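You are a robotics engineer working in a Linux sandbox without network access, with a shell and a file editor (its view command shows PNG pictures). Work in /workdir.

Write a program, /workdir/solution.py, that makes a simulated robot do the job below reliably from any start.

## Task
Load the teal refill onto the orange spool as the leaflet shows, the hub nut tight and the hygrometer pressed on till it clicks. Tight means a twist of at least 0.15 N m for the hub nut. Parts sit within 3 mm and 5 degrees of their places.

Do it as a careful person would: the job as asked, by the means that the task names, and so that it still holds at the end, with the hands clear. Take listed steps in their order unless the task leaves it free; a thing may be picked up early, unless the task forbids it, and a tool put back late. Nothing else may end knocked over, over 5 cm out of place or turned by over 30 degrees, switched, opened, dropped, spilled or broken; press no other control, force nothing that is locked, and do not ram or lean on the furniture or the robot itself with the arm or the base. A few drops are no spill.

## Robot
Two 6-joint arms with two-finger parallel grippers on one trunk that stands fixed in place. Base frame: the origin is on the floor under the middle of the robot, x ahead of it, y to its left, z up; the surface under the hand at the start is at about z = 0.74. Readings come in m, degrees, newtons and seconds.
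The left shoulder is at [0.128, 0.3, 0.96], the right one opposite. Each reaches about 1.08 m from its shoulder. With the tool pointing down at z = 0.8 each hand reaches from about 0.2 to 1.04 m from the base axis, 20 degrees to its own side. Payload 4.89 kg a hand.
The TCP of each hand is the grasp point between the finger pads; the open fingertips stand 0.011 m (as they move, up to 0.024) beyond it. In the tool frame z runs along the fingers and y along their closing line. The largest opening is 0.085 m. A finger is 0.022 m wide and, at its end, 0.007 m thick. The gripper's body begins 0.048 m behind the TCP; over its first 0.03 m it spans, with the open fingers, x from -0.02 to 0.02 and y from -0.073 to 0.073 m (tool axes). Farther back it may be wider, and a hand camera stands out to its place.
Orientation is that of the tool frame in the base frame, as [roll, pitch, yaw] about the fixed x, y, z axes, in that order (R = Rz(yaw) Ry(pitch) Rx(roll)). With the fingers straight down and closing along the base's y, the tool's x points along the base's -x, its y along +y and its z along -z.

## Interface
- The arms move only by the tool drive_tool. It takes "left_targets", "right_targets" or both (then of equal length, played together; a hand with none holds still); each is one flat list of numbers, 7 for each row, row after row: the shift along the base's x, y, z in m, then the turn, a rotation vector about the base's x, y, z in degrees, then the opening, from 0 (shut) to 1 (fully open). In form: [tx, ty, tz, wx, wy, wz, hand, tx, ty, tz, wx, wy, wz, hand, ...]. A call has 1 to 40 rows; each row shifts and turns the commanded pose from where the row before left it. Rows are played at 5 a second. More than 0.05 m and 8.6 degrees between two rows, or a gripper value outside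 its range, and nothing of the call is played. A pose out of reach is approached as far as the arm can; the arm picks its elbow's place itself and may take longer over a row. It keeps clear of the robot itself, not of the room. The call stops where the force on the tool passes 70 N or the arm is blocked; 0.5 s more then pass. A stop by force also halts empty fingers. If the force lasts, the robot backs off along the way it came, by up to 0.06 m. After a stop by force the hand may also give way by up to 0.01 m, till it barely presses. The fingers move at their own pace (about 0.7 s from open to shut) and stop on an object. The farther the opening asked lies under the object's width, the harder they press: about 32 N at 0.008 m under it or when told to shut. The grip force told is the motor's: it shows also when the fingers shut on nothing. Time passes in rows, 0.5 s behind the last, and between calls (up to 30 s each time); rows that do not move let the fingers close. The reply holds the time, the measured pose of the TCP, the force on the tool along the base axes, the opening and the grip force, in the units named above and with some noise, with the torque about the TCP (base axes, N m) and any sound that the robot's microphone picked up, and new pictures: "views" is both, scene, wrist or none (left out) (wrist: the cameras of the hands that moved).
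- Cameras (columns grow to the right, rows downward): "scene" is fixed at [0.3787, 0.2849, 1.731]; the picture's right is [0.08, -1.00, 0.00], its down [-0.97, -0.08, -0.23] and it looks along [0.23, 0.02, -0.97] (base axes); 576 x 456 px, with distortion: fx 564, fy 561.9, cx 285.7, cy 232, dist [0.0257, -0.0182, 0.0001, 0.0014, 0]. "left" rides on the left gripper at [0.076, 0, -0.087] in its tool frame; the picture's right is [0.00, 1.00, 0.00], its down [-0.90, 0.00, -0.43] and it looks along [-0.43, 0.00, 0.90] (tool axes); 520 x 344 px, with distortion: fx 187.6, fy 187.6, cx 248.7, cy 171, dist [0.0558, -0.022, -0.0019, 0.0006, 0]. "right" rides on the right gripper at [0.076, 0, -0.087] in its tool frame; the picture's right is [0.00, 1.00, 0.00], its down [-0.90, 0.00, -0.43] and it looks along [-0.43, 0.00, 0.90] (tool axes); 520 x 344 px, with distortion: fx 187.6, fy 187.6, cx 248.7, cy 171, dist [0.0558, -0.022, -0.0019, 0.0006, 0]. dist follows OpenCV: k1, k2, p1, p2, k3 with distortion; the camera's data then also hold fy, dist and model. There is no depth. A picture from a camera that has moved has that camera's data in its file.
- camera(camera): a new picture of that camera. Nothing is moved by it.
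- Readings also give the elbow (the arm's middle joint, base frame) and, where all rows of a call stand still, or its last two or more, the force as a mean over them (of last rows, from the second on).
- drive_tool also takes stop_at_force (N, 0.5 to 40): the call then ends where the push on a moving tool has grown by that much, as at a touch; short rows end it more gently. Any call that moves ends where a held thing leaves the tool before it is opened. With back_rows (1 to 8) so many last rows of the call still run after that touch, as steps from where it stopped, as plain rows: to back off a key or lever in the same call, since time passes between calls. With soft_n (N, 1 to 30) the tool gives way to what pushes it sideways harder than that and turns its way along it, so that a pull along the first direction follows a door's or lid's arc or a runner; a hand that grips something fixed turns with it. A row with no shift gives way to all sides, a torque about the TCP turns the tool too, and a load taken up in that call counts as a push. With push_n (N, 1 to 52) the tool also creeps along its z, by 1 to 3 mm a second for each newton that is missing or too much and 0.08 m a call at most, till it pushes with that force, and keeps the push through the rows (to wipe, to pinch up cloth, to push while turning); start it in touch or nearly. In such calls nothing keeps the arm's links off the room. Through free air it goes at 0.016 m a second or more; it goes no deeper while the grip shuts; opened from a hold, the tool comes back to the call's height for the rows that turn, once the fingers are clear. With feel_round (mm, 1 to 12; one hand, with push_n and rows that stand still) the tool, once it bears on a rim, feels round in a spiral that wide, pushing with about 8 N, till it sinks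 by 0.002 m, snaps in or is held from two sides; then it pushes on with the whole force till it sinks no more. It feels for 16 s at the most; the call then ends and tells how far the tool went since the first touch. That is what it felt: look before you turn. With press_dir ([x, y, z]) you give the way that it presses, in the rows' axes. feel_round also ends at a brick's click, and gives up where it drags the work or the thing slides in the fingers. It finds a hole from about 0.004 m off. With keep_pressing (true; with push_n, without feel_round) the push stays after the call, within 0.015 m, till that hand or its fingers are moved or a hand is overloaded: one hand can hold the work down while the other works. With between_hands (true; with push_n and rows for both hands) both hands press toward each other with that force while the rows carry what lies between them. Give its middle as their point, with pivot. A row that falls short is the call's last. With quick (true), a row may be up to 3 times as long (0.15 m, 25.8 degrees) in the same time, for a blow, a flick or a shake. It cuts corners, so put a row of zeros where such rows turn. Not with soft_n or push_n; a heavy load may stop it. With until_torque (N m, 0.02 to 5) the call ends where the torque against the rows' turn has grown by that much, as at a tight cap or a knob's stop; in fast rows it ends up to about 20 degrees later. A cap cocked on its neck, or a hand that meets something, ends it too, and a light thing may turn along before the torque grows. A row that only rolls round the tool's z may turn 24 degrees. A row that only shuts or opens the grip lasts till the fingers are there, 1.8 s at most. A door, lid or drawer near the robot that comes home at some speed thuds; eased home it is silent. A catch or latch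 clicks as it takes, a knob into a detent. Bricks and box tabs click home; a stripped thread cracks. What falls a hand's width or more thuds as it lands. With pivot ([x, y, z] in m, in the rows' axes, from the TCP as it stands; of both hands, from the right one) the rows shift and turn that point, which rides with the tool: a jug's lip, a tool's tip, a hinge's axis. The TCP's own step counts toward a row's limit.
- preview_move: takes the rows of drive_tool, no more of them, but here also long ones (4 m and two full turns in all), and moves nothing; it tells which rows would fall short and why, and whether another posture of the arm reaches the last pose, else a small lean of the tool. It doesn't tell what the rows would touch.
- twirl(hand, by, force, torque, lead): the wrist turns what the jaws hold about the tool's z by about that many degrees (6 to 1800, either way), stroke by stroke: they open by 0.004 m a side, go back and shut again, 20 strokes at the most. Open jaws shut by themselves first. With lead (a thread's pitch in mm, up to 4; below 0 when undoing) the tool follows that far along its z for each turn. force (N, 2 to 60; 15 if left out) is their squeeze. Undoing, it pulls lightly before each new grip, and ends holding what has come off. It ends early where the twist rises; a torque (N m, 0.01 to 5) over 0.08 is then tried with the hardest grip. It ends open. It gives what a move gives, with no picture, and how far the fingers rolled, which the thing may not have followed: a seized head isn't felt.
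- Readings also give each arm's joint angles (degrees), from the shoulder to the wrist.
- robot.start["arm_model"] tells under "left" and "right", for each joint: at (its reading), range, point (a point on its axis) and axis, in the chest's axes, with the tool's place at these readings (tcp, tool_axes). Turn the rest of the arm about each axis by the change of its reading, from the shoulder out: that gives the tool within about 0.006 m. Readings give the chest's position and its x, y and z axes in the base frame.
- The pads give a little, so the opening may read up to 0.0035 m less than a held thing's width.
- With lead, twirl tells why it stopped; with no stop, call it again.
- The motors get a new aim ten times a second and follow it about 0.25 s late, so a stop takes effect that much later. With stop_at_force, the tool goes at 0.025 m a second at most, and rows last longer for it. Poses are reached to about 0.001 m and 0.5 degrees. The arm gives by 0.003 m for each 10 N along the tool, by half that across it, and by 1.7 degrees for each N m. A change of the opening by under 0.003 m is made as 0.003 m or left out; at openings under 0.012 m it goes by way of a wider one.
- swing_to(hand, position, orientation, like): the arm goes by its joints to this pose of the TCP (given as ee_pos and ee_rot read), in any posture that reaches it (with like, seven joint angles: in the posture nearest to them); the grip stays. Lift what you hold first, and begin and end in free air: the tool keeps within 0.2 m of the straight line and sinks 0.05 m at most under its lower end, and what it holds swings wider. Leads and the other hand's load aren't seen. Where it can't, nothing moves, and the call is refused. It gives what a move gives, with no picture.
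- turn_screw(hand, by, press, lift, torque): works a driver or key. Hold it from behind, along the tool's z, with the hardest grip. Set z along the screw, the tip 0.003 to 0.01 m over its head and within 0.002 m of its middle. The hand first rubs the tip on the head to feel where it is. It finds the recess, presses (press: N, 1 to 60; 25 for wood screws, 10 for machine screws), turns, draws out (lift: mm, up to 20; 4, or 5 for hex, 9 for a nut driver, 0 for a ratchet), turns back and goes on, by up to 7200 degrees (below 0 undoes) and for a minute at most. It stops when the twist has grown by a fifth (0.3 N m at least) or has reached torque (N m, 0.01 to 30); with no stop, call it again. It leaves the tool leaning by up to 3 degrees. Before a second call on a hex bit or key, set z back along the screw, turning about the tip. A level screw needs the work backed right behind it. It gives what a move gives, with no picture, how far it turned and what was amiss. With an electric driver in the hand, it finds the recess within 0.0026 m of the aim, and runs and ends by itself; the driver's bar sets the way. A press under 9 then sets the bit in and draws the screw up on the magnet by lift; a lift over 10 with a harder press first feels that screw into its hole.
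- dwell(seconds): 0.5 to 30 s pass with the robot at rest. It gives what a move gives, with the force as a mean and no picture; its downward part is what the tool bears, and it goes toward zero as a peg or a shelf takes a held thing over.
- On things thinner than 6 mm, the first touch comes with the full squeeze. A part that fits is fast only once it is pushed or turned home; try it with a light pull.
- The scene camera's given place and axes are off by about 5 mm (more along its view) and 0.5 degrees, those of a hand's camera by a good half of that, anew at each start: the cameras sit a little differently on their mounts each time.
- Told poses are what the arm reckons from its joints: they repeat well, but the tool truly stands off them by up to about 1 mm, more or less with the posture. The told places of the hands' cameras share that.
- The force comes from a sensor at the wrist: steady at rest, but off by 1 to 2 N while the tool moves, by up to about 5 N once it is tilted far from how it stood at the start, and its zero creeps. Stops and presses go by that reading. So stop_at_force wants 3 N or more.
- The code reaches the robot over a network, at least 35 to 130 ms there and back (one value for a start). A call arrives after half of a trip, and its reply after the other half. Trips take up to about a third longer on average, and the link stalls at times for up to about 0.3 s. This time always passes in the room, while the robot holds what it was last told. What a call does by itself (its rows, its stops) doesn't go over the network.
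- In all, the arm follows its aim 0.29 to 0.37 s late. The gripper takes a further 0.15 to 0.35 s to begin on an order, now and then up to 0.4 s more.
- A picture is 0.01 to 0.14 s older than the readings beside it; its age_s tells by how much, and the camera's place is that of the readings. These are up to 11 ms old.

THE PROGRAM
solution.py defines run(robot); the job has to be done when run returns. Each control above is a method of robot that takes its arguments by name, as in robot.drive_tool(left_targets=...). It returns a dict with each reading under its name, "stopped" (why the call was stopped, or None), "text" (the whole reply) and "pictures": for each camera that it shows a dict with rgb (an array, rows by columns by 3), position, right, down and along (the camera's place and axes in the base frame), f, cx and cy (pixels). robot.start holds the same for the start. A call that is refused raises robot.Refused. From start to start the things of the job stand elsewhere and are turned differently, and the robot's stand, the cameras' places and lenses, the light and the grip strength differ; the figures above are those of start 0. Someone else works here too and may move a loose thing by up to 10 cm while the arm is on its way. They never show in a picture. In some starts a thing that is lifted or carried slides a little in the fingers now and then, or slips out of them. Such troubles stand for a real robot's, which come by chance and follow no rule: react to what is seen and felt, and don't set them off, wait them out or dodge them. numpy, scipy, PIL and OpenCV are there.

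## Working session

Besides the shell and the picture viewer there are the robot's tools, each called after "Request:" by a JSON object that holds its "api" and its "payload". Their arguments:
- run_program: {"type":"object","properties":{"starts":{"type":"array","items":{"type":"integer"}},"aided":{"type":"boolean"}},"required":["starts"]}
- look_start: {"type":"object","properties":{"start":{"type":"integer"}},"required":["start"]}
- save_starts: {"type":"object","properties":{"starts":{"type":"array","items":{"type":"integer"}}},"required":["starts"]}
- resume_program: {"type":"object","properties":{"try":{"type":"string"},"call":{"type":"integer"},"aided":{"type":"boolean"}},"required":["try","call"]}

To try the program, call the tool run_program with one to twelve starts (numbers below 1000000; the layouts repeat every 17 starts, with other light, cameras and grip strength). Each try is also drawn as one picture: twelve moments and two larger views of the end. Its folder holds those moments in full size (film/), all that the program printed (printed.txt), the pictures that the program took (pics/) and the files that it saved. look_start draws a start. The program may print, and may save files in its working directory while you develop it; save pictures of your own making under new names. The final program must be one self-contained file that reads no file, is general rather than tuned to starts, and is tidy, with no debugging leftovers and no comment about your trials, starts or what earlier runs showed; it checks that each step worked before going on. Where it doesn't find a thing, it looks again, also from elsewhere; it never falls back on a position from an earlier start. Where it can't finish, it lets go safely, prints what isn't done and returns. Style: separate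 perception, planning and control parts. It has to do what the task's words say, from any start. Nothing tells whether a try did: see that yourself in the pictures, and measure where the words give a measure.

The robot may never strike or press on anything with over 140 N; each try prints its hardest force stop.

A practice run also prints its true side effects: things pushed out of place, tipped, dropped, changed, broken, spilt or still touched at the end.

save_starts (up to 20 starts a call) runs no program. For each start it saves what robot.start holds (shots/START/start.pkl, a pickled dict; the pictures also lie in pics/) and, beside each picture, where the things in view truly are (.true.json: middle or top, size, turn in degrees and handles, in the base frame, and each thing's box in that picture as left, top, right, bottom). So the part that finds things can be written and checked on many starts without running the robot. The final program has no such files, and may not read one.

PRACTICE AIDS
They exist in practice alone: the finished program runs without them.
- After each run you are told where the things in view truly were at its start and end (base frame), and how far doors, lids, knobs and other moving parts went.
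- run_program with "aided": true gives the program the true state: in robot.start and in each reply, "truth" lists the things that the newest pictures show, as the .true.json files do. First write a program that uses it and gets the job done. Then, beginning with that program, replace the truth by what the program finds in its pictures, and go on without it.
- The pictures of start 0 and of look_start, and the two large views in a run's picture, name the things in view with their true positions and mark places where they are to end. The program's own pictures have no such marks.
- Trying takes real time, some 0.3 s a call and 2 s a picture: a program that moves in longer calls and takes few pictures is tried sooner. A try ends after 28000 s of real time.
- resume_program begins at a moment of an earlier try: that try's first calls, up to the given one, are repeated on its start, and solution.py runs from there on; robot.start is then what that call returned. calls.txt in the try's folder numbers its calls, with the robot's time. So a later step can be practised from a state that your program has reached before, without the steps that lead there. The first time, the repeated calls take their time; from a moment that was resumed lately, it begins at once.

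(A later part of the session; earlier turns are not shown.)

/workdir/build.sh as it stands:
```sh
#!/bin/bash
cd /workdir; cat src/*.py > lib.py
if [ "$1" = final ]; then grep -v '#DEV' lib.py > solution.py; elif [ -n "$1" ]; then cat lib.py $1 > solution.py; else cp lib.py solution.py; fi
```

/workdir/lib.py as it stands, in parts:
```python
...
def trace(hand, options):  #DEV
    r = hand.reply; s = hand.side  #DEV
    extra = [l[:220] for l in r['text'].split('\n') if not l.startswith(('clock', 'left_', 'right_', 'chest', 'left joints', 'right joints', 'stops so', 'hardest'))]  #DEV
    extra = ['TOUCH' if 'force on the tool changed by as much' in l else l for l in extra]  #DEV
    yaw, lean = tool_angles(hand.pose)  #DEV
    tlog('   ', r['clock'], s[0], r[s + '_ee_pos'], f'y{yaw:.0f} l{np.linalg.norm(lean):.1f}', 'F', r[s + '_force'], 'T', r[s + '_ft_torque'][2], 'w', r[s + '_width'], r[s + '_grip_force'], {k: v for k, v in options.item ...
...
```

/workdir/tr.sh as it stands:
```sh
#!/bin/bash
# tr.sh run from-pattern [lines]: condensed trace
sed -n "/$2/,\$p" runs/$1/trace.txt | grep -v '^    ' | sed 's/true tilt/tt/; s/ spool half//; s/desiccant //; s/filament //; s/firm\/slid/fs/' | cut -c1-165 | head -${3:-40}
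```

Request:
{"api": "run_program", "payload": {"starts": [52,53,54,56,57,60,62,64], "aided": true}}

```text
start 52: the program ran to its end; ended at 606 s after 252 calls; force stops 0; side effects: none; picture: runs/020_start52/film.png
truly, at the start (base frame, m): lower spool half middle [0.482, 0.237, 0.784], turned -91.0 degrees; filament refill middle [0.423, 0.419, 0.769], turned -103.0 degrees; upper spool half middle [0.625, 0.472, 0.759], turned -91.0 degrees; desiccant pod middle [0.682, 0.266, 0.791], turned -97.0 degrees; hub nut middle [0.621, 0.338, 0.755], turned -91.0 degrees; hygrometer middle [0.629, 0.175, 0.757], turned -105.0 degrees; axis driver middle [0.57, 0.024, 0.766], turned 90.0 degrees; extruder driver middle [0.57, 0.08, 0.766], turned -90.0 degrees; extruder driver middle [0.628, 0.024, 0.766], turned -90.0 degrees; axis driver middle [0.628, 0.08, 0.766], turned 90.0 degrees; axis driver middle [0.686, 0.024, 0.766], turned -90.0 degrees; axis driver middle [0.686, 0.08, 0.766], turned -90.0 degrees; control board middle [0.576, -0.152, 0.776], turned -90.0 degrees; electronics board middle [0.618, -0.152, 0.749], turned -90.0 degrees; spool board middle [0.549, 0.361, 0.744], turned -91.0 degrees; fan bridge middle [0.7, -0.152, 0.755], turned -90.0 degrees
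truly, at the end (base frame, m): lower spool half middle [0.488, 0.236, 0.784], turned -104.0 degrees; filament refill middle [0.488, 0.236, 0.773], turned -124.0 degrees; upper spool half middle [0.488, 0.236, 0.798], turned -176.0 degrees; desiccant pod middle [0.488, 0.237, 0.795], turned -100.0 degrees; hub nut middle [0.488, 0.236, 0.815], turned -88.0 degrees; hygrometer middle [0.488, 0.237, 0.839], turned -101.0 degrees; spool board middle [0.55, 0.361, 0.744], turned -91.0 degrees; extruder driver middle [0.57, 0.08, 0.766], turned -90.0 degrees; computer module middle [0.56, -0.324, 0.765], turned -90.0 degrees; axis driver middle [0.628, 0.08, 0.766], turned 90.0 degrees; control board middle [0.576, -0.152, 0.776], turned -90.0 degrees; radio module middle [0.56, -0.398, 0.763], turned -90.0 degrees; axis driver middle [0.57, 0.024, 0.766], turned 90.0 degrees; blade fuse middle [0.62, -0.302, 0.761], turned -90.0 degrees; blade fuse middle [0.62, -0.357, 0.761], turned -90.0 degrees; axis driver middle [0.686, 0.08, 0.766], turned -90.0 degrees
DROP filament refill [0.468 0.311 0.906] ([0.428, 0.414, 0.769], 0)
mount the filament refill: injected
mount the upper spool half: the fingers did not get round the upper spool half
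DROP upper spool half [0.506 0.35  0.892] ([0.524, 0.373, 0.759], 0)
mount the upper spool half: injected
DROP hub nut [0.488 0.229 0.878] ([0.519, 0.252, 0.815], 28)
mount the hub nut: injected
DROP desiccant pod [0.488 0.236 0.861] ([0.487, 0.237, 0.795], 0)
mount the desiccant pod: injected
DROP hygrometer [0.486 0.237 0.852] ([0.487, 0.237, 0.84], 0)
mount the hygrometer: injected
The spool is loaded.

start 53: the program ran to its end; ended at 803 s after 318 calls; force stops 0; side effects: none; picture: runs/020_start53/film.png
truly, at the start (base frame, m): lower spool half middle [0.459, 0.259, 0.784], turned -106.0 degrees; filament refill middle [0.473, 0.454, 0.769], turned 114.0 degrees; upper spool half middle [0.677, 0.482, 0.759], turned -90.0 degrees; desiccant pod middle [0.575, 0.222, 0.791], turned 3.0 degrees; hub nut middle [0.675, 0.348, 0.755], turned -90.0 degrees; hygrometer middle [0.688, 0.161, 0.756], turned 97.0 degrees; extruder driver middle [0.578, 0.024, 0.766], turned -90.0 degrees; axis driver middle [0.52, 0.024, 0.766], turned 90.0 degrees; axis driver middle [0.578, 0.08, 0.766], turned 90.0 degrees; extruder driver middle [0.52, 0.08, 0.766], turned -90.0 degrees; axis driver middle [0.636, 0.024, 0.766], turned -90.0 degrees; axis driver middle [0.636, 0.08, 0.766], turned -90.0 degrees; control board middle [0.526, -0.152, 0.776], turned -90.0 degrees; electronics board middle [0.568, -0.152, 0.749], turned -90.0 degrees; fan bridge middle [0.65, -0.152, 0.755], turned -90.0 degrees; control board leaflet middle [0.802, -0.152, 0.873], turned -90.0 degrees
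truly, at the end (base frame, m): lower spool half middle [0.516, 0.3, 0.784], turned -101.0 degrees; filament refill middle [0.516, 0.3, 0.773], turned 117.0 degrees; upper spool half middle [0.516, 0.3, 0.798], turned -138.0 degrees; desiccant pod middle [0.515, 0.3, 0.795], turned 11.0 degrees; hub nut middle [0.516, 0.3, 0.815], turned -28.0 degrees; hygrometer middle [0.515, 0.3, 0.839], turned 152.0 degrees; spool board middle [0.603, 0.37, 0.744], turned -90.0 degrees; extruder driver middle [0.52, 0.08, 0.766], turned -90.0 degrees; computer module middle [0.51, -0.324, 0.765], turned -90.0 degrees; axis driver middle [0.578, 0.08, 0.766], turned 90.0 degrees; blade fuse middle [0.57, -0.302, 0.761], turned -90.0 degrees; axis driver middle [0.636, 0.08, 0.766], turned -90.0 degrees; control board middle [0.526, -0.152, 0.776], turned -90.0 degrees; radio module middle [0.51, -0.398, 0.763], turned -90.0 degrees; axis driver middle [0.52, 0.024, 0.766], turned 90.0 degrees; blade fuse middle [0.57, -0.357, 0.761], turned -90.0 degrees
DROP filament refill [0.495 0.237 0.877] ([0.494, 0.279, 0.777], 4)
mount the filament refill: injected
DROP upper spool half [0.491 0.286 0.826] ([0.496, 0.286, 0.798], 0)
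mount the upper spool half: injected
DROP hub nut [0.495 0.288 0.853] ([0.511, 0.302, 0.824], 0)
mount the hub nut: injected
DROP desiccant pod [0.512 0.302 0.878] ([0.513, 0.302, 0.795], 0)
mount the desiccant pod: injected
DROP hygrometer [0.526 0.337 0.902] ([0.571, 0.295, 0.805], 0)
mount the hygrometer: injected
mount the hygrometer: the hygrometer did not find its seat
mount the hygrometer: the hygrometer did not find its seat
mount the hygrometer: the hygrometer did not find its seat
The spool is loaded.

start 54: the program ran to its end; ended at 608 s after 247 calls; force stops 0; side effects: none; picture: runs/020_start54/film.png
truly, at the start (base frame, m): lower spool half middle [0.425, 0.219, 0.784], turned -2.0 degrees; filament refill middle [0.432, 0.417, 0.769], turned -109.0 degrees; upper spool half middle [0.631, 0.49, 0.759], turned 55.0 degrees; desiccant pod middle [0.656, 0.174, 0.791], turned 2.0 degrees; hub nut middle [0.626, 0.335, 0.755], turned -95.0 degrees; hygrometer middle [0.602, 0.263, 0.757], turned 107.0 degrees; extruder driver middle [0.578, 0.024, 0.766], turned -90.0 degrees; axis driver middle [0.52, 0.024, 0.766], turned 90.0 degrees; axis driver middle [0.578, 0.08, 0.766], turned 90.0 degrees; extruder driver middle [0.52, 0.08, 0.766], turned -90.0 degrees; axis driver middle [0.636, 0.024, 0.766], turned -90.0 degrees; axis driver middle [0.636, 0.08, 0.766], turned -90.0 degrees; spool board middle [0.557, 0.363, 0.744], turned -95.0 degrees; control board middle [0.526, -0.152, 0.776], turned -90.0 degrees; electronics board middle [0.568, -0.152, 0.749], turned -90.0 degrees; fan bridge middle [0.65, -0.152, 0.755], turned -90.0 degrees
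truly, at the end (base frame, m): lower spool half middle [0.43, 0.216, 0.784], turned -6.0 degrees; filament refill middle [0.43, 0.216, 0.773], turned -117.0 degrees; upper spool half middle [0.43, 0.216, 0.798], turned 30.0 degrees; desiccant pod middle [0.43, 0.216, 0.795], turned 18.0 degrees; hub nut middle [0.43, 0.216, 0.815], turned -50.0 degrees; hygrometer middle [0.43, 0.216, 0.839], turned 111.0 degrees; spool board middle [0.557, 0.363, 0.744], turned -95.0 degrees; computer module middle [0.51, -0.324, 0.765], turned -90.0 degrees; extruder driver middle [0.52, 0.08, 0.766], turned -90.0 degrees; axis driver middle [0.578, 0.08, 0.766], turned 90.0 degrees; blade fuse middle [0.57, -0.302, 0.761], turned -90.0 degrees; control board middle [0.526, -0.152, 0.776], turned -90.0 degrees; radio module middle [0.51, -0.398, 0.763], turned -90.0 degrees; blade fuse middle [0.57, -0.357, 0.761], turned -90.0 degrees; axis driver middle [0.52, 0.024, 0.766], turned 90.0 degrees; axis driver middle [0.636, 0.08, 0.766], turned -90.0 degrees
DROP filament refill [0.425 0.167 0.833] ([0.427, 0.209, 0.777], 4)
mount the filament refill: injected
mount the upper spool half: the upper spool half has moved
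DROP upper spool half [0.424 0.218 0.861] ([0.425, 0.218, 0.798], 0)
mount the upper spool half: injected
DROP hub nut [0.426 0.219 0.851] ([0.41, 0.204, 0.825], 6)
mount the hub nut: injected
DROP desiccant pod [0.429 0.216 0.892] ([0.429, 0.217, 0.795], 0)
mount the desiccant pod: injected
DROP hygrometer [0.428 0.217 0.85 ] ([0.429, 0.217, 0.84], 0)
mount the hygrometer: injected
The spool is loaded.

start 56: the program ran to its end; ended at 611 s after 246 calls; force stops 0; side effects: none; picture: runs/020_start56/film.png
truly, at the start (base frame, m): lower spool half middle [0.526, 0.295, 0.784], turned -90.0 degrees; filament refill middle [0.455, 0.467, 0.769], turned 48.0 degrees; upper spool half middle [0.665, 0.533, 0.759], turned -90.0 degrees; desiccant pod middle [0.682, 0.29, 0.791], turned -175.0 degrees; hub nut middle [0.705, 0.376, 0.755], turned -78.0 degrees; hygrometer middle [0.594, 0.419, 0.757], turned -178.0 degrees; extruder driver middle [0.578, 0.074, 0.766], turned -90.0 degrees; axis driver middle [0.52, 0.074, 0.766], turned 90.0 degrees; axis driver middle [0.636, 0.074, 0.766], turned -90.0 degrees; axis driver middle [0.578, 0.13, 0.766], turned 90.0 degrees; extruder driver middle [0.52, 0.13, 0.766], turned -90.0 degrees; axis driver middle [0.636, 0.13, 0.766], turned -90.0 degrees; control board middle [0.526, -0.102, 0.776], turned -90.0 degrees; electronics board middle [0.568, -0.102, 0.749], turned -90.0 degrees; fan bridge middle [0.65, -0.102, 0.755], turned -90.0 degrees; control board leaflet middle [0.802, -0.102, 0.873], turned -90.0 degrees
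truly, at the end (base frame, m): lower spool half middle [0.528, 0.292, 0.784], turned -92.0 degrees; filament refill middle [0.528, 0.292, 0.773], turned 53.0 degrees; upper spool half middle [0.528, 0.292, 0.798], turned -58.0 degrees; desiccant pod middle [0.529, 0.292, 0.795], turned -154.0 degrees; hub nut middle [0.528, 0.292, 0.815], turned -40.0 degrees; hygrometer middle [0.529, 0.292, 0.839], turned -175.0 degrees; spool board middle [0.592, 0.42, 0.744], turned -90.0 degrees; computer module middle [0.51, -0.274, 0.765], turned -90.0 degrees; extruder driver middle [0.52, 0.13, 0.766], turned -90.0 degrees; axis driver middle [0.578, 0.13, 0.766], turned 90.0 degrees; radio module middle [0.51, -0.348, 0.763], turned -90.0 degrees; blade fuse middle [0.57, -0.252, 0.761], turned -90.0 degrees; blade fuse middle [0.57, -0.307, 0.761], turned -90.0 degrees; axis driver middle [0.636, 0.13, 0.766], turned -90.0 degrees; axis driver middle [0.52, 0.074, 0.766], turned 90.0 degrees; control board middle [0.526, -0.102, 0.776], turned -90.0 degrees
DROP filament refill [0.529 0.242 0.859] ([0.529, 0.281, 0.777], 4)
mount the filament refill: injected
DROP upper spool half [0.538 0.435 0.89 ] ([0.577, 0.469, 0.768], 11)
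mount the upper spool half: injected
DROP hub nut [0.493 0.256 0.88 ] ([0.546, 0.283, 0.817], 34)
mount the hub nut: injected
mount the hub nut: the hub nut cannot be mounted as it is held
DROP desiccant pod [0.531 0.291 0.876] ([0.53, 0.292, 0.795], 0)
mount the desiccant pod: injected
DROP hygrometer [0.53  0.29  0.857] ([0.53, 0.291, 0.84], 0)
mount the hygrometer: injected
The spool is loaded.

start 57: the program ran to its end; ended at 249 s after 103 calls; force stops 0; side effects: none; picture: runs/020_start57/film.png
truly, at the start (base frame, m): lower spool half middle [0.506, 0.336, 0.784], turned -85.0 degrees; filament refill middle [0.429, 0.494, 0.769], turned -107.0 degrees; upper spool half middle [0.625, 0.585, 0.759], turned -85.0 degrees; desiccant pod middle [0.705, 0.33, 0.791], turned -32.0 degrees; hub nut middle [0.615, 0.452, 0.755], turned -167.0 degrees; hygrometer middle [0.69, 0.415, 0.757], turned -93.0 degrees; extruder driver middle [0.578, 0.124, 0.766], turned -90.0 degrees; axis driver middle [0.52, 0.124, 0.766], turned 90.0 degrees; axis driver middle [0.636, 0.124, 0.766], turned -90.0 degrees; control board middle [0.526, -0.052, 0.776], turned -90.0 degrees; electronics board middle [0.568, -0.052, 0.749], turned -90.0 degrees; axis driver middle [0.578, 0.18, 0.766], turned 90.0 degrees; extruder driver middle [0.52, 0.18, 0.766], turned -90.0 degrees; fan bridge middle [0.65, -0.052, 0.755], turned -90.0 degrees; axis driver middle [0.636, 0.18, 0.766], turned -90.0 degrees; control board leaflet middle [0.802, -0.052, 0.873], turned -90.0 degrees
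truly, at the end (base frame, m): lower spool half middle [0.506, 0.337, 0.784], turned -85.0 degrees; filament refill middle [0.467, 0.5, 0.769], turned -127.0 degrees; upper spool half middle [0.625, 0.585, 0.759], turned -85.0 degrees; desiccant pod middle [0.705, 0.33, 0.791], turned -32.0 degrees; hub nut middle [0.615, 0.452, 0.755], turned -167.0 degrees; hygrometer middle [0.69, 0.415, 0.757], turned -93.0 degrees; spool board middle [0.561, 0.467, 0.744], turned -85.0 degrees; computer module middle [0.51, -0.224, 0.765], turned -90.0 degrees; extruder driver middle [0.52, 0.18, 0.766], turned -90.0 degrees; radio module middle [0.51, -0.298, 0.763], turned -90.0 degrees; axis driver middle [0.578, 0.18, 0.766], turned 90.0 degrees; blade fuse middle [0.57, -0.257, 0.761], turned -90.0 degrees; blade fuse middle [0.57, -0.202, 0.761], turned -90.0 degrees; axis driver middle [0.52, 0.124, 0.766], turned 90.0 degrees; axis driver middle [0.636, 0.18, 0.766], turned -90.0 degrees; blower middle [0.528, -0.397, 0.764], turned -90.0 degrees
DROP filament refill [0.5   0.387 0.833] ([0.503, 0.346, 0.777], 4)
mount the filament refill: injected
mount the filament refill: the spool had moved
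mount the filament refill: the spool had moved
mount the filament refill: the spool had moved
mount the filament refill: the spool had moved
mount the filament refill: the spool had moved
mount the filament refill: the spool had moved
mount the filament refill: the spool had moved
mount the filament refill: the spool had moved
mount the filament refill: the spool had moved
could not mount the filament refill
Not done: filament refill, upper spool half, hub nut, desiccant pod, hygrometer

start 60: the program ran to its end; ended at 536 s after 234 calls; force stops 0; side effects: none; picture: runs/020_start60/film.png
truly, at the start (base frame, m): lower spool half middle [0.525, 0.332, 0.784], turned 96.0 degrees; filament refill middle [0.469, 0.51, 0.769], turned -73.0 degrees; upper spool half middle [0.659, 0.577, 0.759], turned -90.0 degrees; desiccant pod middle [0.66, 0.274, 0.791], turned 81.0 degrees; hub nut middle [0.657, 0.443, 0.755], turned -90.0 degrees; hygrometer middle [0.691, 0.358, 0.757], turned 171.0 degrees; extruder driver middle [0.578, 0.124, 0.766], turned -90.0 degrees; axis driver middle [0.52, 0.124, 0.766], turned 90.0 degrees; control board middle [0.526, -0.052, 0.776], turned -90.0 degrees; axis driver middle [0.636, 0.124, 0.766], turned -90.0 degrees; electronics board middle [0.568, -0.052, 0.749], turned -90.0 degrees; fan bridge middle [0.65, -0.052, 0.755], turned -90.0 degrees; axis driver middle [0.578, 0.18, 0.766], turned 90.0 degrees; extruder driver middle [0.52, 0.18, 0.766], turned -90.0 degrees; axis driver middle [0.636, 0.18, 0.766], turned -90.0 degrees; control board leaflet middle [0.802, -0.052, 0.873], turned -90.0 degrees
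truly, at the end (base frame, m): lower spool half middle [0.531, 0.331, 0.784], turned 91.0 degrees; filament refill middle [0.531, 0.331, 0.773], turned -69.0 degrees; upper spool half middle [0.531, 0.331, 0.798], turned -159.0 degrees; desiccant pod middle [0.53, 0.331, 0.795], turned 77.0 degrees; hub nut middle [0.531, 0.331, 0.815], turned -145.0 degrees; hygrometer middle [0.53, 0.331, 0.839], turned 135.0 degrees; spool board middle [0.585, 0.465, 0.744], turned -90.0 degrees; computer module middle [0.51, -0.224, 0.765], turned -90.0 degrees; extruder driver middle [0.52, 0.18, 0.766], turned -90.0 degrees; radio module middle [0.51, -0.298, 0.763], turned -90.0 degrees; axis driver middle [0.578, 0.18, 0.766], turned 90.0 degrees; blade fuse middle [0.57, -0.257, 0.761], turned -90.0 degrees; blade fuse middle [0.57, -0.202, 0.761], turned -90.0 degrees; axis driver middle [0.636, 0.18, 0.766], turned -90.0 degrees; axis driver middle [0.52, 0.124, 0.766], turned 90.0 degrees; blower middle [0.528, -0.397, 0.764], turned -90.0 degrees
DROP filament refill [0.521 0.388 0.906] ([0.477, 0.496, 0.769], 0)
mount the filament refill: injected
DROP upper spool half [0.626 0.537 0.889] ([0.639, 0.549, 0.759], 0)
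mount the upper spool half: injected
DROP hub nut [0.628 0.418 0.875] ([0.657, 0.443, 0.755], 0)
mount the hub nut: injected
DROP desiccant pod [0.53  0.332 0.85 ] ([0.529, 0.332, 0.795], 0)
mount the desiccant pod: injected
DROP hygrometer [0.534 0.381 0.9  ] ([0.553, 0.379, 0.805], 0)
mount the hygrometer: injected
The spool is loaded.

start 62: the program ran to its end; ended at 511 s after 222 calls; force stops 0; side effects: none; picture: runs/020_start62/film.png
truly, at the start (base frame, m): lower spool half middle [0.495, 0.263, 0.784], turned -2.0 degrees; filament refill middle [0.494, 0.48, 0.769], turned 7.0 degrees; upper spool half middle [0.677, 0.532, 0.759], turned -90.0 degrees; desiccant pod middle [0.73, 0.299, 0.791], turned -120.0 degrees; hub nut middle [0.675, 0.398, 0.755], turned -90.0 degrees; hygrometer middle [0.673, 0.332, 0.757], turned 83.0 degrees; axis driver middle [0.52, 0.074, 0.766], turned 90.0 degrees; extruder driver middle [0.52, 0.13, 0.766], turned -90.0 degrees; extruder driver middle [0.578, 0.074, 0.766], turned -90.0 degrees; axis driver middle [0.578, 0.13, 0.766], turned 90.0 degrees; control board middle [0.526, -0.102, 0.776], turned -90.0 degrees; axis driver middle [0.636, 0.074, 0.766], turned -90.0 degrees; axis driver middle [0.636, 0.13, 0.766], turned -90.0 degrees; electronics board middle [0.568, -0.102, 0.749], turned -90.0 degrees; spool board middle [0.603, 0.42, 0.744], turned -90.0 degrees
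truly, at the end (base frame, m): lower spool half middle [0.497, 0.26, 0.784], turned -11.0 degrees; filament refill middle [0.497, 0.26, 0.773], turned 7.0 degrees; upper spool half middle [0.498, 0.26, 0.798], turned -155.0 degrees; desiccant pod middle [0.497, 0.26, 0.795], turned -124.0 degrees; hub nut middle [0.497, 0.26, 0.815], turned -47.0 degrees; hygrometer middle [0.497, 0.26, 0.839], turned 79.0 degrees; spool board middle [0.603, 0.42, 0.744], turned -90.0 degrees; computer module middle [0.51, -0.274, 0.765], turned -90.0 degrees; extruder driver middle [0.52, 0.13, 0.766], turned -90.0 degrees; axis driver middle [0.578, 0.13, 0.766], turned 90.0 degrees; radio module middle [0.51, -0.348, 0.763], turned -90.0 degrees; blade fuse middle [0.57, -0.252, 0.761], turned -90.0 degrees; axis driver middle [0.636, 0.13, 0.766], turned -90.0 degrees; blade fuse middle [0.57, -0.307, 0.761], turned -90.0 degrees; axis driver middle [0.52, 0.074, 0.766], turned 90.0 degrees; extruder driver middle [0.578, 0.074, 0.766], turned -90.0 degrees
DROP filament refill [0.495 0.341 0.906] ([0.492, 0.449, 0.769], 0)
mount the filament refill: injected
DROP upper spool half [0.561 0.423 0.891] ([0.594, 0.455, 0.759], 0)
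mount the upper spool half: injected
DROP hub nut [0.518 0.269 0.88 ] ([0.544, 0.29, 0.803], 0)
mount the hub nut: injected
DROP desiccant pod [0.497 0.26  0.883] ([0.498, 0.261, 0.795], 0)
mount the desiccant pod: injected
DROP hygrometer [0.497 0.26  0.861] ([0.497, 0.26, 0.84], 0)
mount the hygrometer: injected
The spool is loaded.

start 64: the program ran to its end; ended at 721 s after 303 calls; force stops 0; side effects: none; picture: runs/020_start64/film.png
truly, at the start (base frame, m): lower spool half middle [0.538, 0.256, 0.784], turned 4.0 degrees; filament refill middle [0.517, 0.437, 0.769], turned -69.0 degrees; upper spool half middle [0.696, 0.477, 0.759], turned -88.0 degrees; desiccant pod middle [0.706, 0.171, 0.791], turned 40.0 degrees; hub nut middle [0.721, 0.343, 0.755], turned -18.0 degrees; hygrometer middle [0.72, 0.261, 0.757], turned -88.0 degrees; axis driver middle [0.57, 0.024, 0.766], turned 90.0 degrees; extruder driver middle [0.57, 0.08, 0.766], turned -90.0 degrees; extruder driver middle [0.628, 0.024, 0.766], turned -90.0 degrees; axis driver middle [0.628, 0.08, 0.766], turned 90.0 degrees; axis driver middle [0.686, 0.024, 0.766], turned -90.0 degrees; axis driver middle [0.686, 0.08, 0.766], turned -90.0 degrees; control board middle [0.576, -0.152, 0.776], turned -90.0 degrees; electronics board middle [0.618, -0.152, 0.749], turned -90.0 degrees; fan bridge middle [0.7, -0.152, 0.755], turned -90.0 degrees; control board leaflet middle [0.852, -0.152, 0.873], turned -90.0 degrees
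truly, at the end (base frame, m): lower spool half middle [0.551, 0.246, 0.784], turned 0.0 degrees; filament refill middle [0.551, 0.246, 0.773], turned -71.0 degrees; upper spool half middle [0.551, 0.246, 0.798], turned -73.0 degrees; desiccant pod middle [0.551, 0.246, 0.795], turned 43.0 degrees; hub nut middle [0.551, 0.246, 0.815], turned 162.0 degrees; hygrometer middle [0.551, 0.246, 0.84], turned -80.0 degrees; spool board middle [0.625, 0.363, 0.744], turned -88.0 degrees; extruder driver middle [0.57, 0.08, 0.766], turned -90.0 degrees; axis driver middle [0.628, 0.08, 0.766], turned 90.0 degrees; computer module middle [0.56, -0.324, 0.765], turned -90.0 degrees; axis driver middle [0.686, 0.08, 0.766], turned -90.0 degrees; axis driver middle [0.57, 0.024, 0.766], turned 90.0 degrees; extruder driver middle [0.628, 0.024, 0.766], turned -90.0 degrees; control board middle [0.576, -0.152, 0.776], turned -90.0 degrees; radio module middle [0.56, -0.398, 0.763], turned -90.0 degrees; blade fuse middle [0.62, -0.302, 0.761], turned -90.0 degrees
DROP filament refill [0.54  0.203 0.84 ] ([0.538, 0.257, 0.773], 0)
mount the filament refill: injected
DROP upper spool half [0.523 0.292 0.891] ([0.513, 0.364, 0.78], 22)
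mount the upper spool half: injected
DROP hub nut [0.506 0.22  0.879] ([0.498, 0.211, 0.803], 0)
mount the hub nut: injected
mount the hub nut: stopped in row 2 (left hand): the held thing left the tool; the commanded pose is now the measured one
DROP desiccant pod [0.55  0.245 0.846] ([0.551, 0.246, 0.795], 0)
mount the desiccant pod: injected
DROP hygrometer [0.548 0.246 0.872] ([0.551, 0.247, 0.84], 0)
mount the hygrometer: injected
mount the hygrometer: the hygrometer is not in sight
mount the hygrometer: the hygrometer is out of reach
mount the hygrometer: the hygrometer is out of reach
mount the hygrometer: the hygrometer is out of reach
mount the hygrometer: the hygrometer is out of reach
mount the hygrometer: the hygrometer is out of reach
mount the hygrometer: the hygrometer is out of reach
mount the hygrometer: the hygrometer is out of reach
mount the hygrometer: the fingers did not get round the hygrometer
could not mount the hygrometer
Not done: hygrometer
```

```bash
cd /workdir; ./tr.sh 020_start57 DROP 24; echo; ./tr.sh 020_start64 "DROP hygro" 14; echo;  ./tr.sh 020_start53 "DROP hygro" 50
```

```text
DROP refill
[15] seated refill q0.68 n697 c[0.5021 0.3459 0.7771] tilt 3.5 yaw -14 vs exp [ 0.2 -1.   4.4] 3.5 | ERR [-0.9 -0.1  0.1] tt 4 yaw -104.0
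[17] locate refill q0.64 n631 c[0.5022 0.3461 0.777 ] tilt 3.8 yaw -14 | ERR [-0.8  0.1  0. ] tt 4 yaw -104.0
grasp [0.5064 0.3997 0.8043] y5 l29 o0.037 c0.66
[19] held refill q0.48 n281 c[0.5035 0.4548 0.8794] tilt 0.5 yaw -16 vs exp [3.  0.3 1.4] 0.5 fs 0.32/0.48 | ERR [-1.5 -1.2  0.4] tt 1 yaw -106.0
[21] held refill q0.51 n282 c[0.4976 0.4429 0.8782] tilt 0.3 yaw -13 vs exp [-0. -0. -0.] 0.1 fs 0.51/0.51 | ERR [-0.4 -1.1  1.2] tt 1 yaw -103.0
[23] held refill q0.51 n283 c[0.4978 0.4431 0.8784] tilt 0.3 yaw -13 vs exp [-0.1 -0.  -0. ] 0.1 fs 0.51/0.52 | ERR [-1.2 -0.9  0.4] tt 1 yaw -103.0
[25] held refill q0.52 n282 c[0.4986 0.4428 0.878 ] tilt 0.2 yaw -14 vs exp [-0. -0. -0.] 0.0 fs 0.52/0.52 | ERR [-1.4 -1.2  1. ] tt 0 yaw -104.0
[27] held refill q0.52 n282 c[0.4992 0.442  0.8771] tilt 0.3 yaw -14 vs exp [-0. -0. -0.] 0.0 fs 0.52/0.52 | ERR [-0.8 -1.   1.1] tt 0 yaw -104.0
[29] held refill q0.52 n282 c[0.5002 0.442  0.8776] tilt 0.2 yaw -14 vs exp [-0.  -0.  -0.1] 0.1 fs 0.52/0.52 | ERR [-0.8 -1.   0.6] tt 0 yaw -104.0
[31] held refill q0.52 n282 c[0.4988 0.4416 0.8773] tilt 0.2 yaw -14 vs exp [-0.  0. -0.] 0.0 fs 0.52/0.52 | ERR [-1.2 -1.4  0.3] tt 0 yaw -103.0
[33] held refill q0.52 n280 c[0.4992 0.4421 0.878 ] tilt 0.1 yaw -13 vs exp [ 0. -0. -0.] 0.0 fs 0.52/0.52 | ERR [-0.8 -0.9  1. ] tt 0 yaw -103.0
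[35] held refill q0.51 n280 c[0.4991 0.4431 0.8781] tilt 0.1 yaw -14 vs exp [-0. -0. -0.] 0.0 fs 0.51/0.51 | ERR [-0.9 -0.9  1.1] tt 0 yaw -104.0
release [0.4906 0.544  0.799 ] y-20 l29 o0.027 c0.07
[37] held refill q0.68 n279 c[0.4649 0.4993 0.7936] tilt 0.5 yaw -37 vs exp [-0.  0.  0.] 0.1 fs 0.68/0.67 | ERR [-1.1 -0.7  0.6] tt 0 yaw -127.0
release [0.4907 0.5441 0.7988] y-20 l29 o0.027 c0.03

DROP hygrometer
[63] seated hygrometer q0.00 n0 c[0.5488 0.2467 0.7568] tilt 0.0 yaw -11 vs exp [ -0.3  -0.2 -82. ] 0.0 | ERR [ -2.2   0.7 -83.1] tt 0 yaw -80.0
[65] locate hygrometer q0.00 n0 c[0.5488 0.2467 0.7568] tilt 0.0 yaw -114 | ERR [ -2.2   0.7 -83.1] tt 0 yaw -80.0
[65] near hygrometer q0.55 n34 c[0.5668 0.247  0.8127] tilt 23.7 yaw -87 | ERR [ 15.8   1.  -27.3] tt 0 yaw -80.0
[67] locate hygrometer q0.00 n0 c[0.5668 0.247  0.7568] tilt 0.0 yaw -53 | ERR [ 15.8   1.  -83.1] tt 0 yaw -80.0
[67] near hygrometer q0.00 n0 c[0.5607 0.2548 0.7568] tilt 0.0 yaw -6 | ERR [  9.7   8.8 -83.1] tt 0 yaw -80.0
[71] note hygrometer q0.18 n53 c[0.5579 0.2464 0.8242] tilt 25.1 yaw -104 | ERR [  6.9   0.4 -15.8] tt 0 yaw -80.0
[75] note hygrometer q0.37 n77 c[ 0.6187 -0.0549  0.7589] tilt 29.4 yaw -128 | ERR [  67.7 -300.9  -81.1] tt 0 yaw -80.0
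[77] locate hygrometer q0.17 n175 c[ 0.6221 -0.0568  0.7478] tilt 0.0 yaw -159 | ERR [  71.1 -302.8  -92.2] tt 0 yaw -80.0
[77] near hygrometer q0.40 n60 c[ 0.7438 -0.0401  0.7541] tilt 22.1 yaw 92 | ERR [ 192.8 -286.1  -85.9] tt 0 yaw -80.0
[79] locate hygrometer q0.41 n127 c[ 0.7358 -0.0256  0.7639] tilt 59.2 yaw 42 | ERR [ 184.8 -271.6  -76.1] tt 0 yaw -80.0
grasp [ 0.745  -0.0252  0.7851] y2 l14 o0.063 c6.19
grasp [ 0.7264 -0.0259  0.7746] y2 l31 o0.063 c3.68
[81] locate hygrometer q0.42 n129 c[ 0.7338 -0.0175  0.7698] tilt 60.8 yaw 33 | ERR [ 182.8 -263.5  -70.2] tt 0 yaw -80.0

DROP hygrometer
[62] locate hygrometer q0.00 n0 c[0.5306 0.3369 0.7568] tilt 0.0 yaw -18 | ERR [-40.4  41.9 -48.2] tt 0 yaw 149.0
[62] near hygrometer q0.74 n101 c[0.5719 0.294  0.8043] tilt 2.1 yaw -31 | ERR [ 0.9 -1.  -0.7] tt 0 yaw 149.0
[64] locate hygrometer q0.70 n187 c[0.5704 0.2952 0.8073] tilt 0.6 yaw -30 | ERR [-0.6  0.2  2.3] tt 0 yaw 149.0
grasp [0.5705 0.2953 0.825 ] y-0 l1 o0.063 c0.00
[66] held hygrometer q0.63 n118 c[0.5178 0.3517 0.8823] tilt 0.3 yaw -37 vs exp [-1.2  0.5 -0. ] 0.0 fs 0.63/0.67 | ERR [-1.2  0.7  2.3] tt 1 yaw 143.0
[66] spool lower q0.45 n317 c[0.5117 0.3018 0.7845] tilt 0.0 yaw 68 | ERR [-0.3 -0.2  0.5] tt 0 yaw -111.0
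release [0.5141 0.3013 0.8563] y-7 l0 o0.059 c0.00
[67] held hygrometer q0.59 n103 c[0.5124 0.3018 0.853 ] tilt 0.1 yaw -37 vs exp [-0.   0.1 -0. ] 0.0 fs 0.59/0.63 | ERR [-1.6  0.8  2. ] tt 0 yaw 143.0
[67] spool lower q0.50 n649 c[0.5118 0.3024 0.7845] tilt 0.0 yaw 68 | ERR [-0.2  0.4  0.5] tt 0 yaw -111.0
release [0.5145 0.3022 0.8563] y-7 l0 o0.059 c0.00
lower 7.2 
lower 3.4 
[68] held hygrometer q0.56 n117 c[0.5196 0.3523 0.883 ] tilt 0.3 yaw -37 vs exp [ 0.   0.1 -0. ] 0.0 fs 0.56/0.65 | ERR [-1.4  1.3  2. ] tt 2 yaw 142.0
[68] spool lower q0.45 n325 c[0.5128 0.3006 0.7845] tilt 0.0 yaw 70 | ERR [-0.2 -0.4  0.5] tt 0 yaw -108.0
release [0.5149 0.3004 0.8563] y-5 l0 o0.059 c0.01
[69] held hygrometer q0.67 n93 c[0.5189 0.3004 0.8466] tilt 1.3 yaw -36 vs exp [ 5.5 -0.4 -6.3] 1.2 fs 0.52/0.67 | ERR [ 3.9  0.4 -4.4] tt 2 yaw 144.0
[69] spool lower q0.50 n669 c[0.5126 0.3012 0.7845] tilt 0.0 yaw 70 | ERR [-0.4  0.2  0.5] tt 0 yaw -108.0
release [0.5096 0.3006 0.8627] y-3 l1 o0.059 c0.00
lower 2.3 
lower 2.3 
[71] seated hygrometer q0.44 n99 c[0.5113 0.2981 0.838 ] tilt 0.0 yaw -35 vs exp [-2.8 -3.1 -0.8] 0.0 | ERR [ 3.3 -2.9 -4. ] tt 17 yaw 143.0
[73] locate hygrometer q0.80 n73 c[0.5091 0.3027 0.8408] tilt 27.2 yaw -34 | ERR [ 1.1  1.7 -1.2] tt 17 yaw 143.0
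grasp [0.5016 0.2997 0.8566] y-4 l27 o0.063 c0.11
[75] held hygrometer q0.50 n115 c[0.5161 0.3523 0.8866] tilt 7.4 yaw -34 vs exp [-1.9  1.   3.9] 7.5 fs 0.31/0.50 | ERR [-1.9  1.3  2.6] tt 12 yaw 144.0
[75] spool lower q0.48 n316 c[0.5136 0.3005 0.7845] tilt 0.0 yaw 71 | ERR [-0.4 -0.5  0.5] tt 0 yaw -108.0
release [0.5146 0.2989 0.8525] y-5 l7 o0.059 c0.00
[76] held hygrometer q0.41 n103 c[0.5155 0.3002 0.8535] tilt 0.2 yaw -35 vs exp [-0.  0.  0.] 0.0 fs 0.41/0.51 | ERR [-1.5  1.2  2.5] tt 6 yaw 143.0
[76] spool lower q0.51 n674 c[0.5137 0.3013 0.7845] tilt 0.0 yaw 71 | ERR [-0.3  0.3  0.5] tt 0 yaw -108.0
release [0.5148 0.2996 0.8525] y-5 l7 o0.059 c0.00
lower 5.2 
lower 3.5 
[77] held hygrometer q0.60 n117 c[0.5194 0.3502 0.8835] tilt 5.2 yaw -38 vs exp [-0.4 -0.2  0.5] 5.1 fs 0.44/0.60 | ERR [-2.6  0.2  2.5] tt 4 yaw 144.0
[77] spool lower q0.54 n348 c[0.5147 0.3006 0.7845] tilt 0.0 yaw 74 | ERR [-0.3  0.6  0.5] tt 0 yaw -105.0
release [0.5138 0.2979 0.8519] y2 l12 o0.059 c0.01
[78] held hygrometer q0.62 n103 c[0.5143 0.3007 0.8526] tilt 0.2 yaw -31 vs exp [-0.  0.  0.] 0.0 fs 0.62/0.64 | ERR [-2.7  0.7  2.6] tt 3 yaw 150.0
[78] spool lower q0.55 n721 c[0.5141 0.3006 0.7845] tilt 0.0 yaw 74 | ERR [-0.9  0.6  0.5] tt 0 yaw -105.0
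release [0.5135 0.298  0.8518] y2 l13 o0.059 c0.00
lower 4.3 
lower 3.6 
release 
[79] held hygrometer q0.61 n118 c[0.6292 0.3826 0.7857] tilt 12.6 yaw -32 vs exp [-0.   0.  -0.1] 0.1 fs 0.61/0.70 | ERR [-1.8  0.6  2.7] tt 13 yaw 149.0
release 
[81] locate hygrometer q0.74 n185 c[0.6279 0.3835 0.7569] tilt 0.0 yaw -32 | ERR [-0.1  0.5 -0.1] tt 0 yaw 147.0
grasp [0.6279 0.3835 0.7746] y-2 l0 o0.063 c0.00
[83] held hygrometer q0.57 n116 c[0.5148 0.3508 0.8826] tilt 0.2 yaw -31 vs exp [0.5 0.2 0. ] 0.0 fs 0.57/0.65 | ERR [ 0.8  0.8 -0.4] tt 0 yaw 149.0
[83] spool lower q0.49 n317 c[0.5153 0.3001 0.7845] tilt 0.0 yaw 78 | ERR [-0.7  0.1  0.5] tt 0 yaw -101.0
release [0.5143 0.3006 0.8572] y3 l0 o0.059 c0.01
[84] held hygrometer q0.59 n98 c[0.5148 0.3005 0.8533] tilt 0.2 yaw -27 vs exp [ 0.   0.1 -0. ] 0.0 fs 0.59/0.64 | ERR [0.8 0.5 0.3] tt 0 yaw 153.0
[84] spool lower q0.55 n644 c[0.515  0.3    0.7845] tilt 0.0 yaw 78 | ERR [-1.  -0.   0.5] tt 0 yaw -101.0
```

```bash
cd /workdir && cat > t32.py <<'E'
import re,glob,collections,numpy as np,sys
S=collections.defaultdict(list)
for f in sorted(sum((glob.glob(f'runs/{p}_*/trace.txt') for p in sys.argv[1:]),[])):
    for l in open(f):
        m=re.match(r'\[(\d+)\] (locate|near|note|seated|held|spool) (.*?) q([\d.]+) n(\d+) c\[(.*?)\] tilt ([\d.]+)',l)
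        if not m: continue
        e=re.search(r'ERR \[(.*?)\]',l); err=np.linalg.norm([float(x) for x in e.group(1).split()]) if e else None
        kind='?' if err is None else 'ok' if err<6 else 'BAD'
        S[m.group(2),m.group(3),kind].append((float(m.group(4)),f[5:16]+':'+m.group(1)))
for k in sorted(S):
    v=sorted(S[k]); 
    print(k,len(v),[f'{q:.2f} {w}' for q,w in (v[::-1] if k[2]=='BAD' else v)[:3]],'med',v[len(v)//2][0])
E
python t32.py 016 018 019 020 | grep -E "'(locate|near|note|seated|spool)'" | cut -c1-150
```

```text
('locate', 'desiccant pod', '?') 23 ['0.48 019_start63:31', '0.49 019_start70:36', '0.50 019_start66:31'] med 0.64
('locate', 'desiccant pod', 'BAD') 1 ['0.37 016_start50:31'] med 0.37
('locate', 'desiccant pod', 'ok') 16 ['0.52 016_start36:36', '0.54 020_start62:46', '0.55 020_start52:53'] med 0.66
('locate', 'filament refill', '?') 24 ['0.00 018_start51:13', '0.55 018_start57:10', '0.55 019_start55:13'] med 0.6
('locate', 'filament refill', 'BAD') 4 ['0.01 020_start60:13', '0.01 020_start52:13', '0.01 016_start34:13'] med 0.01
('locate', 'filament refill', 'ok') 24 ['0.52 016_start44:10', '0.54 016_start50:10', '0.55 020_start54:17'] med 0.58
('locate', 'hub nut', '?') 20 ['0.69 019_start53:29', '0.69 019_start69:24', '0.71 018_start54:24'] med 0.74
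('locate', 'hub nut', 'BAD') 7 ['0.20 020_start64:33', '0.03 020_start60:35', '0.00 020_start62:37'] med 0.0
('locate', 'hub nut', 'ok') 24 ['0.56 020_start53:45', '0.59 020_start64:35', '0.61 020_start64:42'] med 0.74
('locate', 'hygrometer', '?') 22 ['0.71 019_start69:38', '0.77 019_start65:43', '0.79 019_start63:38'] med 0.84
('locate', 'hygrometer', 'BAD') 13 ['0.47 020_start64:85', '0.42 020_start64:83', '0.42 020_start64:81'] med 0.35
('locate', 'hygrometer', 'ok') 18 ['0.70 020_start53:64', '0.71 020_start60:58', '0.74 020_start53:81'] med 0.82
('locate', 'upper spool half', '?') 24 ['0.03 019_start59:20', '0.04 019_start61:20', '0.59 019_start55:20'] med 0.67
('locate', 'upper spool half', 'BAD') 7 ['0.57 020_start54:35', '0.05 020_start64:21', '0.04 020_start52:30'] med 0.03
('locate', 'upper spool half', 'ok') 22 ['0.55 016_start46:17', '0.62 016_start42:17', '0.62 020_start62:22'] med 0.7
('near', 'filament refill', '?') 1 ['0.58 018_start51:13'] med 0.58
('near', 'filament refill', 'ok') 4 ['0.49 016_start34:13', '0.56 020_start62:13', '0.60 020_start60:13'] med 0.6
('near', 'hub nut', 'ok') 7 ['0.50 020_start64:33', '0.57 020_start62:37', '0.58 020_start53:43'] med 0.61
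('near', 'hygrometer', 'BAD') 3 ['0.55 020_start64:65', '0.40 020_start64:77', '0.00 020_start64:67'] med 0.4
('near', 'hygrometer', 'ok') 2 ['0.74 020_start53:62', '0.77 020_start60:56'] med 0.77
('near', 'upper spool half', '?') 2 ['0.68 019_start61:20', '0.74 019_start59:20'] med 0.74
('near', 'upper spool half', 'ok') 6 ['0.70 020_start54:27', '0.76 020_start52:25', '0.77 020_start64:21'] med 0.82
('note', 'desiccant pod', '?') 20 ['0.31 019_start70:8', '0.36 019_start69:8', '0.43 018_start67:8'] med 0.51
('note', 'desiccant pod', 'ok') 16 ['0.38 016_start36:8', '0.45 016_start46:8', '0.45 020_start52:8'] med 0.54
('note', 'filament refill', '?') 20 ['0.45 018_start57:8', '0.49 018_start60:8', '0.52 018_start54:8'] med 0.59
('note', 'filament refill', 'ok') 16 ['0.44 020_start57:8', '0.49 020_start60:8', '0.53 020_start53:8'] med 0.61
('note', 'hub nut', '?') 20 ['0.66 018_start60:8', '0.66 018_start62:8', '0.67 018_start57:8'] med 0.73
('note', 'hub nut', 'ok') 16 ['0.65 020_start57:8', '0.67 020_start52:8', '0.68 020_start60:8'] med 0.71
('note', 'hygrometer', '?') 20 ['0.64 019_start69:8', '0.66 018_start60:8', '0.67 019_start68:8'] med 0.74
('note', 'hygrometer', 'BAD') 2 ['0.37 020_start64:75', '0.18 020_start64:71'] med 0.37
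('note', 'hygrometer', 'ok') 16 ['0.55 020_start52:8', '0.66 016_start46:8', '0.66 016_start50:8'] med 0.73
('note', 'lower spool half', '?') 20 ['0.53 018_start57:5', '0.53 019_start63:5', '0.54 019_start53:5'] med 0.65
('note', 'lower spool half', 'ok') 16 ['0.52 020_start57:5', '0.54 016_start36:5', '0.54 020_start53:5'] med 0.66
('note', 'upper spool half', '?') 20 ['0.40 018_start62:5', '0.52 018_start51:5', '0.54 018_start60:5'] med 0.63
('note', 'upper spool half', 'BAD') 1 ['0.65 020_start57:5'] med 0.65
('note', 'upper spool half', 'ok') 15 ['0.41 020_start62:5', '0.52 016_start34:5', '0.52 016_start46:5'] med 0.6
('seated', 'desiccant pod', '?') 20 ['0.37 018_start62:36', '0.47 019_start53:41', '0.48 019_start61:41'] med 0.61
('seated', 'desiccant pod', 'ok') 14 ['0.53 020_start53:57', '0.55 016_start41:36', '0.56 016_start44:36'] med 0.6
('seated', 'filament refill', '?') 20 ['0.56 019_start63:15', '0.56 019_start65:20', '0.56 019_start69:15'] med 0.62
('seated', 'filament refill', 'ok') 19 ['0.56 016_start46:15', '0.57 016_start36:20', '0.57 020_start54:15'] med 0.62
('seated', 'hub nut', '?') 20 ['0.43 019_start63:29', '0.50 019_start69:29', '0.51 018_start54:29'] med 0.53
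('seated', 'hub nut', 'BAD') 1 ['0.00 020_start53:41'] med 0.0
('seated', 'hub nut', 'ok') 16 ['0.24 020_start64:40', '0.49 016_start46:29', '0.50 020_start54:55'] med 0.53
('seated', 'hygrometer', '?') 21 ['0.70 019_start63:43', '0.71 019_start69:43', '0.73 018_start62:43'] med 0.81
('seated', 'hygrometer', 'BAD') 1 ['0.00 020_start64:63'] med 0.0
('seated', 'hygrometer', 'ok') 23 ['0.44 020_start53:71', '0.72 016_start46:43', '0.72 020_start53:86'] med 0.78
('seated', 'upper spool half', '?') 20 ['0.59 019_start61:27', '0.62 019_start63:22', '0.71 019_start69:22'] med 0.78
('seated', 'upper spool half', 'BAD') 1 ['0.00 020_start54:33'] med 0.0
('seated', 'upper spool half', 'ok') 15 ['0.71 020_start53:35', '0.73 016_start36:27', '0.74 016_start46:22'] med 0.76
('spool', 'lower spool half', '?') 200 ['0.34 019_start63:33', '0.35 018_start60:20', '0.36 019_start69:33'] med 0.57
('spool', 'lower spool half', 'ok') 200 ['0.35 016_start50:39', '0.39 016_start50:49', '0.40 016_start50:37'] med 0.57
```

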